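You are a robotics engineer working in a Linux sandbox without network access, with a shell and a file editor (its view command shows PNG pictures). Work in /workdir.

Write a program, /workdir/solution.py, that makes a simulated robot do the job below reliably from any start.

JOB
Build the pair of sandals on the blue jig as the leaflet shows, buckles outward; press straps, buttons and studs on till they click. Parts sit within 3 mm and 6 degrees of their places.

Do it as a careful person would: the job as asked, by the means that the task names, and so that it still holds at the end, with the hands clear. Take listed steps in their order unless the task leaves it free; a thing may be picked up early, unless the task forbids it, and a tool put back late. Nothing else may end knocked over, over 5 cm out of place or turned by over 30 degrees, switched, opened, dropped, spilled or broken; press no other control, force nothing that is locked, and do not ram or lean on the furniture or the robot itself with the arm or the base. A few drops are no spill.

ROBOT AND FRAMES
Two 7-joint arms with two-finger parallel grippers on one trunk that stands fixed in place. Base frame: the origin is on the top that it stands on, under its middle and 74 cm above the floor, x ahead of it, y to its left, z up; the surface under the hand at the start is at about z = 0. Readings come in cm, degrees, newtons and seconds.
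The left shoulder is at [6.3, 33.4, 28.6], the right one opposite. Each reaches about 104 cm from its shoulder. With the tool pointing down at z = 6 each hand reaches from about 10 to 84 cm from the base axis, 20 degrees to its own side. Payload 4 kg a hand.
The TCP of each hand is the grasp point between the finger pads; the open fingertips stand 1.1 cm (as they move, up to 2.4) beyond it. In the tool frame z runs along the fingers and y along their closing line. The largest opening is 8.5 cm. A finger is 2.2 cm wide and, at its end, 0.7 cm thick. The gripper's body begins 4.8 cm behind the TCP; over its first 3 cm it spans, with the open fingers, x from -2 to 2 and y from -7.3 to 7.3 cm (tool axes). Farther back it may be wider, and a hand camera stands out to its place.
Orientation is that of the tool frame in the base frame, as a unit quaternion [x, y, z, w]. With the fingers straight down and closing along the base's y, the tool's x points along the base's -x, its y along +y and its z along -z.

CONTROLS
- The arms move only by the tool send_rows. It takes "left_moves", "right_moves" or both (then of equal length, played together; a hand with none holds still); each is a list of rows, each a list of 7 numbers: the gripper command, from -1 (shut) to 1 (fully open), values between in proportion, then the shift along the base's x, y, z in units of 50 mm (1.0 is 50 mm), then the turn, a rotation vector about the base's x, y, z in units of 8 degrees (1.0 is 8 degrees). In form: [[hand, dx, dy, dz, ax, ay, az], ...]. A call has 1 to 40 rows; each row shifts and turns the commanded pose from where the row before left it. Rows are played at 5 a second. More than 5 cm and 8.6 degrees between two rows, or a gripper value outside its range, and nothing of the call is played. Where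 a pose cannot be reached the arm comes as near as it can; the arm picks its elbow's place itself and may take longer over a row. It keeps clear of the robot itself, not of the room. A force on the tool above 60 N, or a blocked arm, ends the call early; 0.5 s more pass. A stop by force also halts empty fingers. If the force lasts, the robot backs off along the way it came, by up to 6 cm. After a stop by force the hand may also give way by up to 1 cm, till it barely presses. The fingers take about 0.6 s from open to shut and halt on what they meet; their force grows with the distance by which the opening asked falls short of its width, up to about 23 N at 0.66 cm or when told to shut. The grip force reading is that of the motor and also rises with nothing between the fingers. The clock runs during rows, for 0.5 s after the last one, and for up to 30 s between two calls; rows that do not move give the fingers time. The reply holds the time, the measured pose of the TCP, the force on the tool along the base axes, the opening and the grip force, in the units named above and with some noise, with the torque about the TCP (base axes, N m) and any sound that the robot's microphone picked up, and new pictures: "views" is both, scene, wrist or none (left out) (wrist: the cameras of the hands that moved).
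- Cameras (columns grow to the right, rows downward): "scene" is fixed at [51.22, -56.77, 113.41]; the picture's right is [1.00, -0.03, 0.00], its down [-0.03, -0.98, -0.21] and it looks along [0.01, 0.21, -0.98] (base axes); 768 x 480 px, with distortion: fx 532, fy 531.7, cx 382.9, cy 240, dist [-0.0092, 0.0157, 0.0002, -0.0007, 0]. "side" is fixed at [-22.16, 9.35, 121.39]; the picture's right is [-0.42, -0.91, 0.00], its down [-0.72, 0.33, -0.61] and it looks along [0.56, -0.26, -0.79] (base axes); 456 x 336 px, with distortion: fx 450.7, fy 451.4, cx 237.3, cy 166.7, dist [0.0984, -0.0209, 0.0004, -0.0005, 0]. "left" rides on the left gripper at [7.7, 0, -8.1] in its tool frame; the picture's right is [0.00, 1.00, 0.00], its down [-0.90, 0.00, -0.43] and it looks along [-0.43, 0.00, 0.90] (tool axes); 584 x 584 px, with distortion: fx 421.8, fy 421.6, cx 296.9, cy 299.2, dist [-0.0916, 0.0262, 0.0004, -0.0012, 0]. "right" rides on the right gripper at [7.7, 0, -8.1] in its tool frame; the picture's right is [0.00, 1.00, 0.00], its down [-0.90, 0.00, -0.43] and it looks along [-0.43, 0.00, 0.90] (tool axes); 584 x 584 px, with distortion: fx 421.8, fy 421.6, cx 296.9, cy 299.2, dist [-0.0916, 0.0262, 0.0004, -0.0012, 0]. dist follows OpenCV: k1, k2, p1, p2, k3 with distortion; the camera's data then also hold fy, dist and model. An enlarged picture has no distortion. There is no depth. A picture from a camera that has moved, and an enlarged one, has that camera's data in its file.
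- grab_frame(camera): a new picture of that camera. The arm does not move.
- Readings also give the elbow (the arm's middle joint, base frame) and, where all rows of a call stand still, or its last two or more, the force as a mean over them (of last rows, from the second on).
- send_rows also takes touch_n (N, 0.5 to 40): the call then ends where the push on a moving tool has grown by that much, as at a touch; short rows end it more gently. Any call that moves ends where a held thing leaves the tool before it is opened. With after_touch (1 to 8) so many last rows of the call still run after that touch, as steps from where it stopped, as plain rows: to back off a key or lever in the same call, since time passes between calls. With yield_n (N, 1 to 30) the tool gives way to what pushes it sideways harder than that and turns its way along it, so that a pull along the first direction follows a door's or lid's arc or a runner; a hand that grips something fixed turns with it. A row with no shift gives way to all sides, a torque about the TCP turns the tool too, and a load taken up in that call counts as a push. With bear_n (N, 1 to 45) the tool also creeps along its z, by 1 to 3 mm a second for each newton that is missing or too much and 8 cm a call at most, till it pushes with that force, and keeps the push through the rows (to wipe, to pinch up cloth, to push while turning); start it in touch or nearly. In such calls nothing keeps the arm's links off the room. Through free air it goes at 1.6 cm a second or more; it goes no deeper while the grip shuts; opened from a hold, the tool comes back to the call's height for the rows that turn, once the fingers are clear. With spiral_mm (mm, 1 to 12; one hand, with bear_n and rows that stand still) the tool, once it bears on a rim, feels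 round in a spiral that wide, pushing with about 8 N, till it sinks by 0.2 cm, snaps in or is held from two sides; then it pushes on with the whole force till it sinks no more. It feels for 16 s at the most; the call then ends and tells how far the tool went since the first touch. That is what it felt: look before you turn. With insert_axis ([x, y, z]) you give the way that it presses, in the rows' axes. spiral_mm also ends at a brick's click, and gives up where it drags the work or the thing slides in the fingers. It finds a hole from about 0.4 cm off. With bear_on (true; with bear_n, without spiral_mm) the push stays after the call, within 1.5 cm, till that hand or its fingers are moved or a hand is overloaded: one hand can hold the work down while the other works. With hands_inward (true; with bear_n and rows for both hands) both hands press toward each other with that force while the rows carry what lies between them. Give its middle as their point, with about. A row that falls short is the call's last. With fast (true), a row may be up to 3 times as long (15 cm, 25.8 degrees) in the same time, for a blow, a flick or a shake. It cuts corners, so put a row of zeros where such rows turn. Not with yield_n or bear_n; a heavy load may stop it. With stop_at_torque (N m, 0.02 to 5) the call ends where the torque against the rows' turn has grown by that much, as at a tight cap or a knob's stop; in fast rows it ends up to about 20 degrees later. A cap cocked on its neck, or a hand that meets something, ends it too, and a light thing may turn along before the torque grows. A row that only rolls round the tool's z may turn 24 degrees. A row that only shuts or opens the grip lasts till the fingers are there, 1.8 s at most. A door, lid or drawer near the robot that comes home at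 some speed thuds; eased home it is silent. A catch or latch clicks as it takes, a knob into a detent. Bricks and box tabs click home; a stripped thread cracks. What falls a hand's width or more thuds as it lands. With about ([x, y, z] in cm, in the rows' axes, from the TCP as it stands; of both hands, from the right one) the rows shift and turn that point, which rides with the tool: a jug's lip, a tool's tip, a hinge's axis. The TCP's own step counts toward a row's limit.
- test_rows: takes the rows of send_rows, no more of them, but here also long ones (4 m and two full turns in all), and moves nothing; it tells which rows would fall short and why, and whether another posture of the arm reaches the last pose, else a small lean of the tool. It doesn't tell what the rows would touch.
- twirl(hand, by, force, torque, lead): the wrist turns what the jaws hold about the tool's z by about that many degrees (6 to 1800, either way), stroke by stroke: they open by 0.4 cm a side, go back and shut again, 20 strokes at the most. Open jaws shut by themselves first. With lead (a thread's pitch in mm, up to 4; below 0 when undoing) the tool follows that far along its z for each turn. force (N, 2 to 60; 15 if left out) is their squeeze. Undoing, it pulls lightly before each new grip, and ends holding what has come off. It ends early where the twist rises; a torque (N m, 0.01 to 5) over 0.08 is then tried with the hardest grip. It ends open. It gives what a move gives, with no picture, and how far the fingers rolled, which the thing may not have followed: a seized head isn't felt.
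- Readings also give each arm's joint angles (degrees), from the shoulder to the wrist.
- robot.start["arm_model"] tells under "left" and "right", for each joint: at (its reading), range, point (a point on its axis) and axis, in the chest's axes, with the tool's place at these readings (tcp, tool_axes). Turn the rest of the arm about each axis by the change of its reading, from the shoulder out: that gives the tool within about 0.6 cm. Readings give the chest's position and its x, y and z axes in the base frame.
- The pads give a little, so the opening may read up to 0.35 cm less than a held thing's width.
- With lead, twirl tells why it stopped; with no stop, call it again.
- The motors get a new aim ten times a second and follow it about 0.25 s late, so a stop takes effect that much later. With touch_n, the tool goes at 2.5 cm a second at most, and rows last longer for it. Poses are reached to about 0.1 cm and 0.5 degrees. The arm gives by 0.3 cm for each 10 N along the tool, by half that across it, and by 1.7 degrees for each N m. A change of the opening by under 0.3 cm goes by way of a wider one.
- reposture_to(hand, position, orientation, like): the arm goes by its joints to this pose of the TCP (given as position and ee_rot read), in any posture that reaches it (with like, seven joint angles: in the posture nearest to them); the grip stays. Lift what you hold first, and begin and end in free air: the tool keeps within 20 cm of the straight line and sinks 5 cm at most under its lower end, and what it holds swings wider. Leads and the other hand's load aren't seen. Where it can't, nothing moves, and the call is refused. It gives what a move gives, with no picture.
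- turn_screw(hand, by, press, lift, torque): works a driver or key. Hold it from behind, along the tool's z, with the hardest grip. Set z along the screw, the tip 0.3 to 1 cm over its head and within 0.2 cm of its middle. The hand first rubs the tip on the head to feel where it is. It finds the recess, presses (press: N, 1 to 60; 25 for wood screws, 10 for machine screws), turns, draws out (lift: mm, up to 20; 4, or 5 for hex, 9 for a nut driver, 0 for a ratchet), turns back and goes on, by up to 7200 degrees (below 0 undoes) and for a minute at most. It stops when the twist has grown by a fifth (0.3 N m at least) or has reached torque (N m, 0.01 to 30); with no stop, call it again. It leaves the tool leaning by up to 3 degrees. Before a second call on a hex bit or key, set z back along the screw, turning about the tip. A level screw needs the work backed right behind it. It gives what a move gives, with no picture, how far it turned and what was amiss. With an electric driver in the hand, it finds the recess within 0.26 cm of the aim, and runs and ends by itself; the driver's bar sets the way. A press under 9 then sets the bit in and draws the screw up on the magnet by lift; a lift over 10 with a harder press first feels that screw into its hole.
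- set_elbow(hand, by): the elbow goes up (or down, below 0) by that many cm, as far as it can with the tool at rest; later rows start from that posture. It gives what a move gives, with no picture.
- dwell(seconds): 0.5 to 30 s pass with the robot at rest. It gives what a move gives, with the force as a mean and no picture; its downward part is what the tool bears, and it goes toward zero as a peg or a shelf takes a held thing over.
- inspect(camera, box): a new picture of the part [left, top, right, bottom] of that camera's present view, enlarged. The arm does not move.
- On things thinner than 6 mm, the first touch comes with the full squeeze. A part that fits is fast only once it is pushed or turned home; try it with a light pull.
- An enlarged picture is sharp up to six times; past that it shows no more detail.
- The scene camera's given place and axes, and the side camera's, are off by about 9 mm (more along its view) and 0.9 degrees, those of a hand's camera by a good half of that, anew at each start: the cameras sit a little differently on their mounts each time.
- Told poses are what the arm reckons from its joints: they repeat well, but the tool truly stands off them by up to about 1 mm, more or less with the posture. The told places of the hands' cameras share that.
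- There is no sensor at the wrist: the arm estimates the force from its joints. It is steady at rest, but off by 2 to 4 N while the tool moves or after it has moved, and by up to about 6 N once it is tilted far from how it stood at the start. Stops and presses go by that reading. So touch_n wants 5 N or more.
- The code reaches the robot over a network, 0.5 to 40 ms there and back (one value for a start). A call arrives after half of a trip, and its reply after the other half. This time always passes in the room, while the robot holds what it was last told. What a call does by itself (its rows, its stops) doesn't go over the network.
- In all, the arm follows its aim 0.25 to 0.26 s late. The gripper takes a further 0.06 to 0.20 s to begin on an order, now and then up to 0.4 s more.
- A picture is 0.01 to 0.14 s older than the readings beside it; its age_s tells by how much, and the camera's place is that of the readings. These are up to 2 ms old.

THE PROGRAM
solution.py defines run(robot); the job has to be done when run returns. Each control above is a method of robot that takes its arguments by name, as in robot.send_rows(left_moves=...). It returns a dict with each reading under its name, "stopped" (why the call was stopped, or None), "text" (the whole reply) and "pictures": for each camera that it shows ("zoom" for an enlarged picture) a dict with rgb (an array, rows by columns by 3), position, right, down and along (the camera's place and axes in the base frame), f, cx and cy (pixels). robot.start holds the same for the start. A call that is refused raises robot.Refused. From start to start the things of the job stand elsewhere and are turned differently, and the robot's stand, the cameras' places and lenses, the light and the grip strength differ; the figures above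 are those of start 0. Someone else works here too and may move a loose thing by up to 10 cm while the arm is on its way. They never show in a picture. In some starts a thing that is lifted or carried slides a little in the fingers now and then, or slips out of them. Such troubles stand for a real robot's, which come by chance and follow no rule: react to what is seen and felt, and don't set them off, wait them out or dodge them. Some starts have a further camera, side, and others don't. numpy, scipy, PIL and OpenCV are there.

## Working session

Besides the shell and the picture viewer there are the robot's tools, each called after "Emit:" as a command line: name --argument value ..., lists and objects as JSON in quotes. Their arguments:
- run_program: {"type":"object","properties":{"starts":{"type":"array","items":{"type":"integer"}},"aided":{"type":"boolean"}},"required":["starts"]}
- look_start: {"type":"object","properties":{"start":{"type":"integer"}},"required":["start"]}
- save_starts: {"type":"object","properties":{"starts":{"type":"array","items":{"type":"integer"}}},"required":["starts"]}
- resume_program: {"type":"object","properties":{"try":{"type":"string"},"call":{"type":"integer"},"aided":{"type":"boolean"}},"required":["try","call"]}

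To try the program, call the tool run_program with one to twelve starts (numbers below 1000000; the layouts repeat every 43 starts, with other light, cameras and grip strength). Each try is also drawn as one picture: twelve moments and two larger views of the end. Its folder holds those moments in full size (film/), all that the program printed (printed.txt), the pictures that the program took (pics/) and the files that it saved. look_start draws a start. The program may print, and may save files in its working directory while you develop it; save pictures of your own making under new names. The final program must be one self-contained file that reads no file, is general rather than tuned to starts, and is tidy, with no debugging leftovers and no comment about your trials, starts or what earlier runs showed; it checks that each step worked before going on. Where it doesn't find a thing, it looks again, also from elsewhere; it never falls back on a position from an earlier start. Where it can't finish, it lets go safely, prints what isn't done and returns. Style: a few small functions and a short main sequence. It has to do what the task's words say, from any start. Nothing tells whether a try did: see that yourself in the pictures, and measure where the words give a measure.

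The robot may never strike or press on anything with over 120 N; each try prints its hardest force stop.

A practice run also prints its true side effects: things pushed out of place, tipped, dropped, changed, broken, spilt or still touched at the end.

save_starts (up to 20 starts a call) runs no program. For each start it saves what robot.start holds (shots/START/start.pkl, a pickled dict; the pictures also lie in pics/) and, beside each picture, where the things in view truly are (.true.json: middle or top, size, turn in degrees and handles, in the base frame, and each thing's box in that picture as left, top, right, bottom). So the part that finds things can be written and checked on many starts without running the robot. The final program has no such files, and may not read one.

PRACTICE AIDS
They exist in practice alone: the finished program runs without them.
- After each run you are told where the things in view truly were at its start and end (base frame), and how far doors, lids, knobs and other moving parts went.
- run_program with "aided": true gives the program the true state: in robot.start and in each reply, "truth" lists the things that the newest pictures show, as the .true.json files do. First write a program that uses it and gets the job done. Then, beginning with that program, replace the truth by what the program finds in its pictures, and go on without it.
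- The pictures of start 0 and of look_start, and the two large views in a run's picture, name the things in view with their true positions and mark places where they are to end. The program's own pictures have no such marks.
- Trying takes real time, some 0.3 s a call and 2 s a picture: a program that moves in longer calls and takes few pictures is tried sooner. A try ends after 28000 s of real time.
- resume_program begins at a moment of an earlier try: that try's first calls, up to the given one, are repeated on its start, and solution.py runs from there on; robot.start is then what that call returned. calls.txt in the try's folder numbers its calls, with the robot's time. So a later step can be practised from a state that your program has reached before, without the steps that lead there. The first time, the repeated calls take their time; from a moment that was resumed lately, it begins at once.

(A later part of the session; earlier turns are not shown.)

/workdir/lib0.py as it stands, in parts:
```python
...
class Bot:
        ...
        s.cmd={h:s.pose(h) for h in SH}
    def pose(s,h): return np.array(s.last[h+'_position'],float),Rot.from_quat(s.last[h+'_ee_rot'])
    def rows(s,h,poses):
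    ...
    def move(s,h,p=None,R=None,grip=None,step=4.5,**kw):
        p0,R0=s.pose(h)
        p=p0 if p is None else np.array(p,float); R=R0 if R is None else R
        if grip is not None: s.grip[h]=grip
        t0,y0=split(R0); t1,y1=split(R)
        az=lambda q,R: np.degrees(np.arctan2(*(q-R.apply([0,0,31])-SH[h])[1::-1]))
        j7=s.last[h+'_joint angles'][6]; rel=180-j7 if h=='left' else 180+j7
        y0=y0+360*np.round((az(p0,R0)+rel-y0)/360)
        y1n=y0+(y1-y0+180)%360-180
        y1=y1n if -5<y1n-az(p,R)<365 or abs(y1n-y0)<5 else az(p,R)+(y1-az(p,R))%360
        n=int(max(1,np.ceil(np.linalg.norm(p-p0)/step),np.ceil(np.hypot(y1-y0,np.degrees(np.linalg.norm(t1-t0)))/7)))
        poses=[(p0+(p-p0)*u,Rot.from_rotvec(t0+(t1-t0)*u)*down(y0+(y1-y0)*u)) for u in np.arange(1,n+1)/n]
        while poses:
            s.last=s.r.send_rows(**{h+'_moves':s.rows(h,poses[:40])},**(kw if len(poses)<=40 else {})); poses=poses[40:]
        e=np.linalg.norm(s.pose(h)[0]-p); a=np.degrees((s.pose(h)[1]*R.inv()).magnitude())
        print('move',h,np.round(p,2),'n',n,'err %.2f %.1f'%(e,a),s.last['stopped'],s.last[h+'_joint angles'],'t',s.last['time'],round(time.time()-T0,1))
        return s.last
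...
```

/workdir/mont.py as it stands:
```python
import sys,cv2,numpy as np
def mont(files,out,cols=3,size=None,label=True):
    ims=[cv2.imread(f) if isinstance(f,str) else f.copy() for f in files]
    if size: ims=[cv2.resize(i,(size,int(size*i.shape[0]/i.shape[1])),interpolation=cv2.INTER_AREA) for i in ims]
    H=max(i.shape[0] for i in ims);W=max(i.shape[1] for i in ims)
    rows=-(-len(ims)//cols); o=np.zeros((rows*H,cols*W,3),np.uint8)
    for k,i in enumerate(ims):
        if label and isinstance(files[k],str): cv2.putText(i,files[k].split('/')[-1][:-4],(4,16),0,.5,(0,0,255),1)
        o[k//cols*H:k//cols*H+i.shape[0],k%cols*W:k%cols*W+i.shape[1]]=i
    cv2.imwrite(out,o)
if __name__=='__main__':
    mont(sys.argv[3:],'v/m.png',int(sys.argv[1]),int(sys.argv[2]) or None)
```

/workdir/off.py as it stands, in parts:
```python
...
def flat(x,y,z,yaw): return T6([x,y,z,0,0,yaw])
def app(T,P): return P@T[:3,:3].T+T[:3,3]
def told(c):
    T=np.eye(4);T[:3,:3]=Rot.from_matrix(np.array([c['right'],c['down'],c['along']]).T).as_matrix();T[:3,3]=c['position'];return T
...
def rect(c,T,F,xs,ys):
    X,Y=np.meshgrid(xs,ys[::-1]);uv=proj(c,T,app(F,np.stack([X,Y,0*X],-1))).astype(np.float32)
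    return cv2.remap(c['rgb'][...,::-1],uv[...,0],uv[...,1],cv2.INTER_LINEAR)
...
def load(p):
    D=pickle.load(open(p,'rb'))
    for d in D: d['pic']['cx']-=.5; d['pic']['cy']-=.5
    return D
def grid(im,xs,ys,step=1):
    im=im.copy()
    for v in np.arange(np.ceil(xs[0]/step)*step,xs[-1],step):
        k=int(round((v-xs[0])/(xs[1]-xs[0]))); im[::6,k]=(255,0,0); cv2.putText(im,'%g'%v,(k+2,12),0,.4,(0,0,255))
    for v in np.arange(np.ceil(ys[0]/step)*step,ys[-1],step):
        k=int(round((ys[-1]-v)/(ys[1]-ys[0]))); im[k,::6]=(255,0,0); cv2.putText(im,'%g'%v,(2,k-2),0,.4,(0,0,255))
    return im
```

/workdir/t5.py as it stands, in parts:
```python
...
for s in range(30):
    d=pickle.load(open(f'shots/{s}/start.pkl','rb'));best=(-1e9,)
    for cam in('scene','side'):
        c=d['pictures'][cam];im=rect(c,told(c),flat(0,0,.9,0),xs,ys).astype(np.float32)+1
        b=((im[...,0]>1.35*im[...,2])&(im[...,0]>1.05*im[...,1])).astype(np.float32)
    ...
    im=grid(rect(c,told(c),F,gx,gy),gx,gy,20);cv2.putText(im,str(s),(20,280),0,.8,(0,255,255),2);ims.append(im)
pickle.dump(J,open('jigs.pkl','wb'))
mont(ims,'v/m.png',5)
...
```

View /workdir/v/m.png

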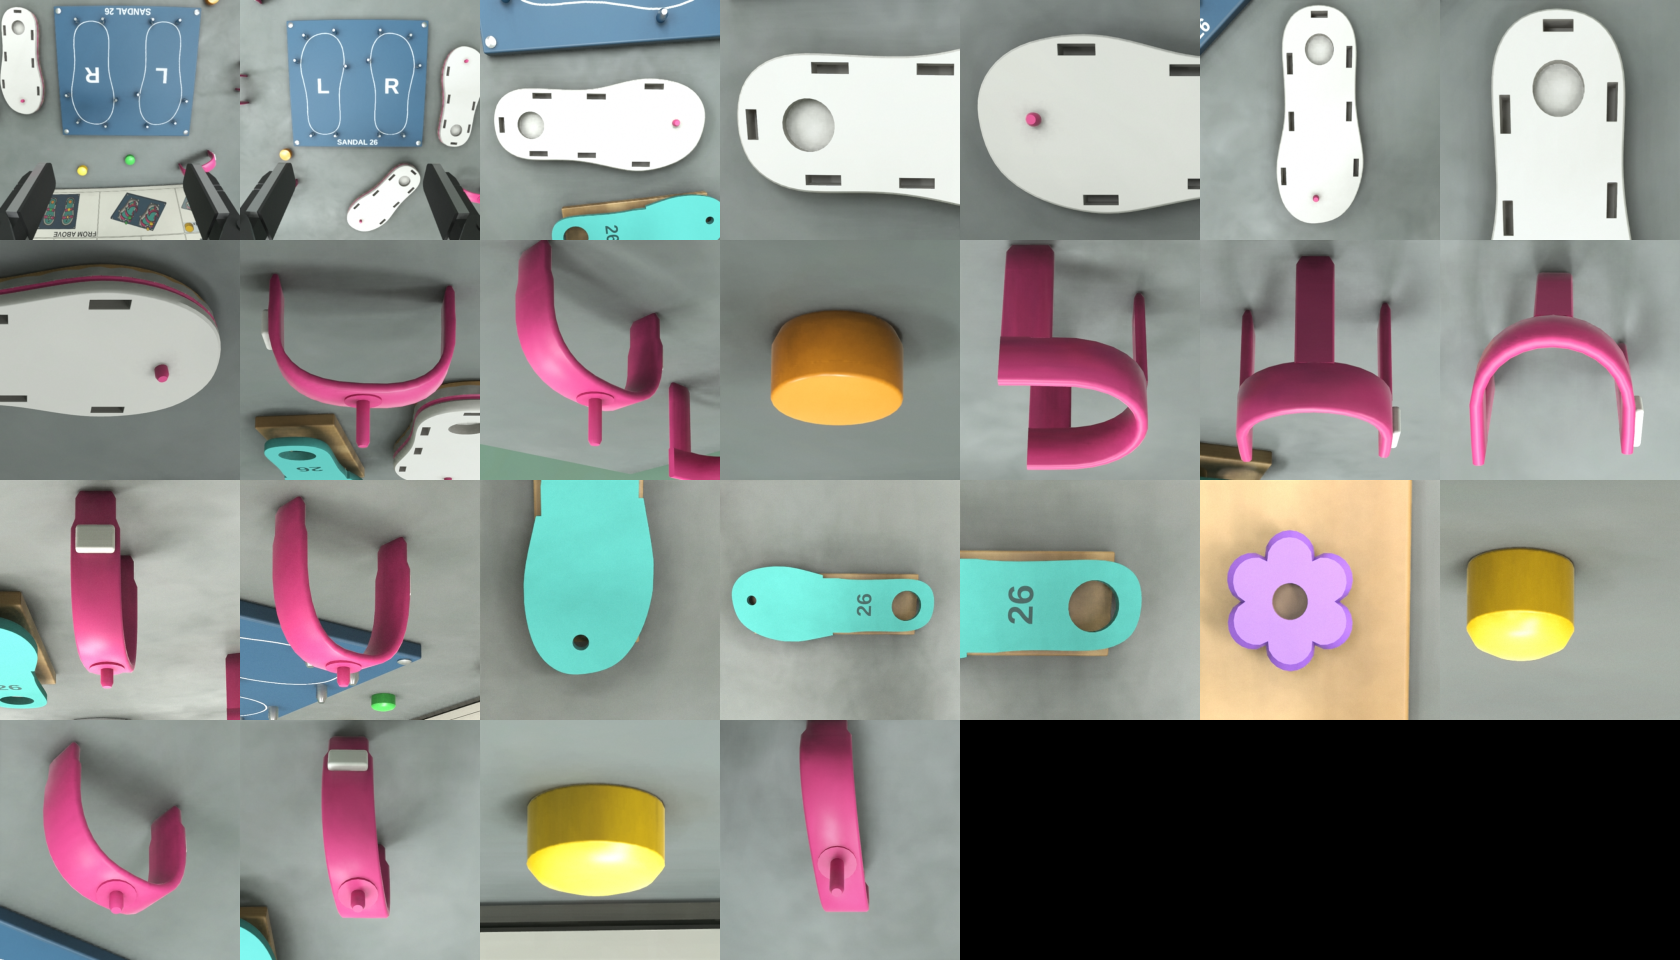

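```bash
cd /workdir; python3 - <<'E'
from off import *
J=pickle.load(open('jigs.pkl','rb'))
for s in (0,5,20):
  d=pickle.load(open(f'shots/{s}/start.pkl','rb'))
  if s==0: print(d.keys()); print(d['text'][:300])
  for h,sg in(('left',1),('right',-1)):
    for s3 in (1,-1):
      q=np.array(d[h+'_joint angles'])*[-sg,1,s3*sg,1,sg,1,sg]
      R=Rot.from_euler('ZY',q[:2],degrees=True);p=np.array([6,33*sg,28.57])+R.apply([0,0,42.08]);e=p.copy()
      R=R*Rot.from_euler('ZY',q[2:4],degrees=True);p=p+R.apply([0,0,31.43])
      R=R*Rot.from_euler('ZYZ',q[4:]+[0,0,180],degrees=True);p=p+R.apply([0,0,30.95])
      print(s,h,s3,(p-d[h+'_position']).round(2),(e-d[h+'_elbow']).round(1),R.as_quat().round(3))
ims=[]
for s in (0,3,9,11,13,14,15,20,24,26,28,29):
    d=pickle.load(open(f'shots/{s}/start.pkl','rb'));F=flat(*J[s][:2],0,J[s][2])
    c=d['pictures']['scene'];gx=np.arange(-85,60,.28);gy=np.arange(-50,55,.28)
    im=grid(rect(c,told(c),F,gx,gy),gx,gy,20);cv2.putText(im,str(s),(20,340),0,.8,(0,255,255),2)
    for p in app(np.linalg.inv(F),np.array([[6,33,0],[6,-33,0],[0,0,0]])): cv2.circle(im,(int((p[0]+85)/.28),int((55-p[1])/.28)),18,(0,0,255),2)
    ims.append(im)
mont(ims,'v/m.png',3)
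E
```

```text
dict_keys(['stopped', 'text', 'time', 'left_position', 'left_ee_rot', 'left_contact_force', 'left_moment', 'left_finger_gap', 'left_gripper_force', 'left_joint angles', 'left_elbow', 'right_position', 'right_ee_rot', 'right_contact_force', 'right_moment', 'right_finger_gap', 'right_gripper_force', 'right_joint angles', 'right_elbow', 'chest position', 'chest axes', 'pictures', 'arm_model'])
time: 0.0
left_position: [37.61, -0.9, 24.86]
left_ee_rot: [0.0, 1.0, 0.0, 0.0]
left_contact_force: [0.0, 0.0, 0.0]
left_moment: [0.0, 0.0, 0.0]
left_finger_gap: 8.52
left_gripper_force: 0.0
left_joint angles: [38.5, 24.5, -12.3, 86.9, 5.4, 69.2, 128.3]
left_elbow: [19.89, 22.61, 66.89]
right_positi
0 left 1 [ 0.26 -0.   -0.12] [-0.2 -0.5 -0. ] [ 0. -1.  0.  0.]
0 left -1 [11.08 15.3   0.36] [-0.2 -0.5 -0. ] [ 0.194 -0.977 -0.069 -0.055]
0 right 1 [-0.52  0.16  0.13] [-0.1  0.6  0. ] [ 0.001 -1.     0.    -0.   ]
0 right -1 [ 5.57 32.08  0.77] [-0.1  0.6  0. ] [ 0.412 -0.905 -0.098 -0.027]
5 left 1 [ 0.65 -0.2  -0.33] [ 0.4 -0.6 -0.2] [-0.001 -1.    -0.001  0.001]
5 left -1 [-6.05 48.95  3.14] [ 0.4 -0.6 -0.2] [ 0.543 -0.805 -0.237 -0.005]
5 right 1 [ 1.47  0.11 -0.78] [ 1.2  0.5 -0.4] [0.    1.    0.    0.001]
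5 right -1 [-65.24 -26.99  22.89] [ 1.2  0.5 -0.4] [ 0.783  0.071 -0.45  -0.424]
20 left 1 [ 1.28 -0.26 -0.81] [ 1.  -0.6 -0.4] [ 0. -1.  0.  0.]
20 left -1 [-60.06  44.74  23.5 ] [ 1.  -0.6 -0.4] [ 0.74  -0.245 -0.534  0.328]
20 right 1 [ 0.75  0.11 -0.27] [ 0.4  0.6 -0.2] [0.    1.    0.001 0.   ]
20 right -1 [ -8.32 -48.63   2.39] [ 0.4  0.6 -0.2] [ 0.583  0.786 -0.207 -0.006]
```

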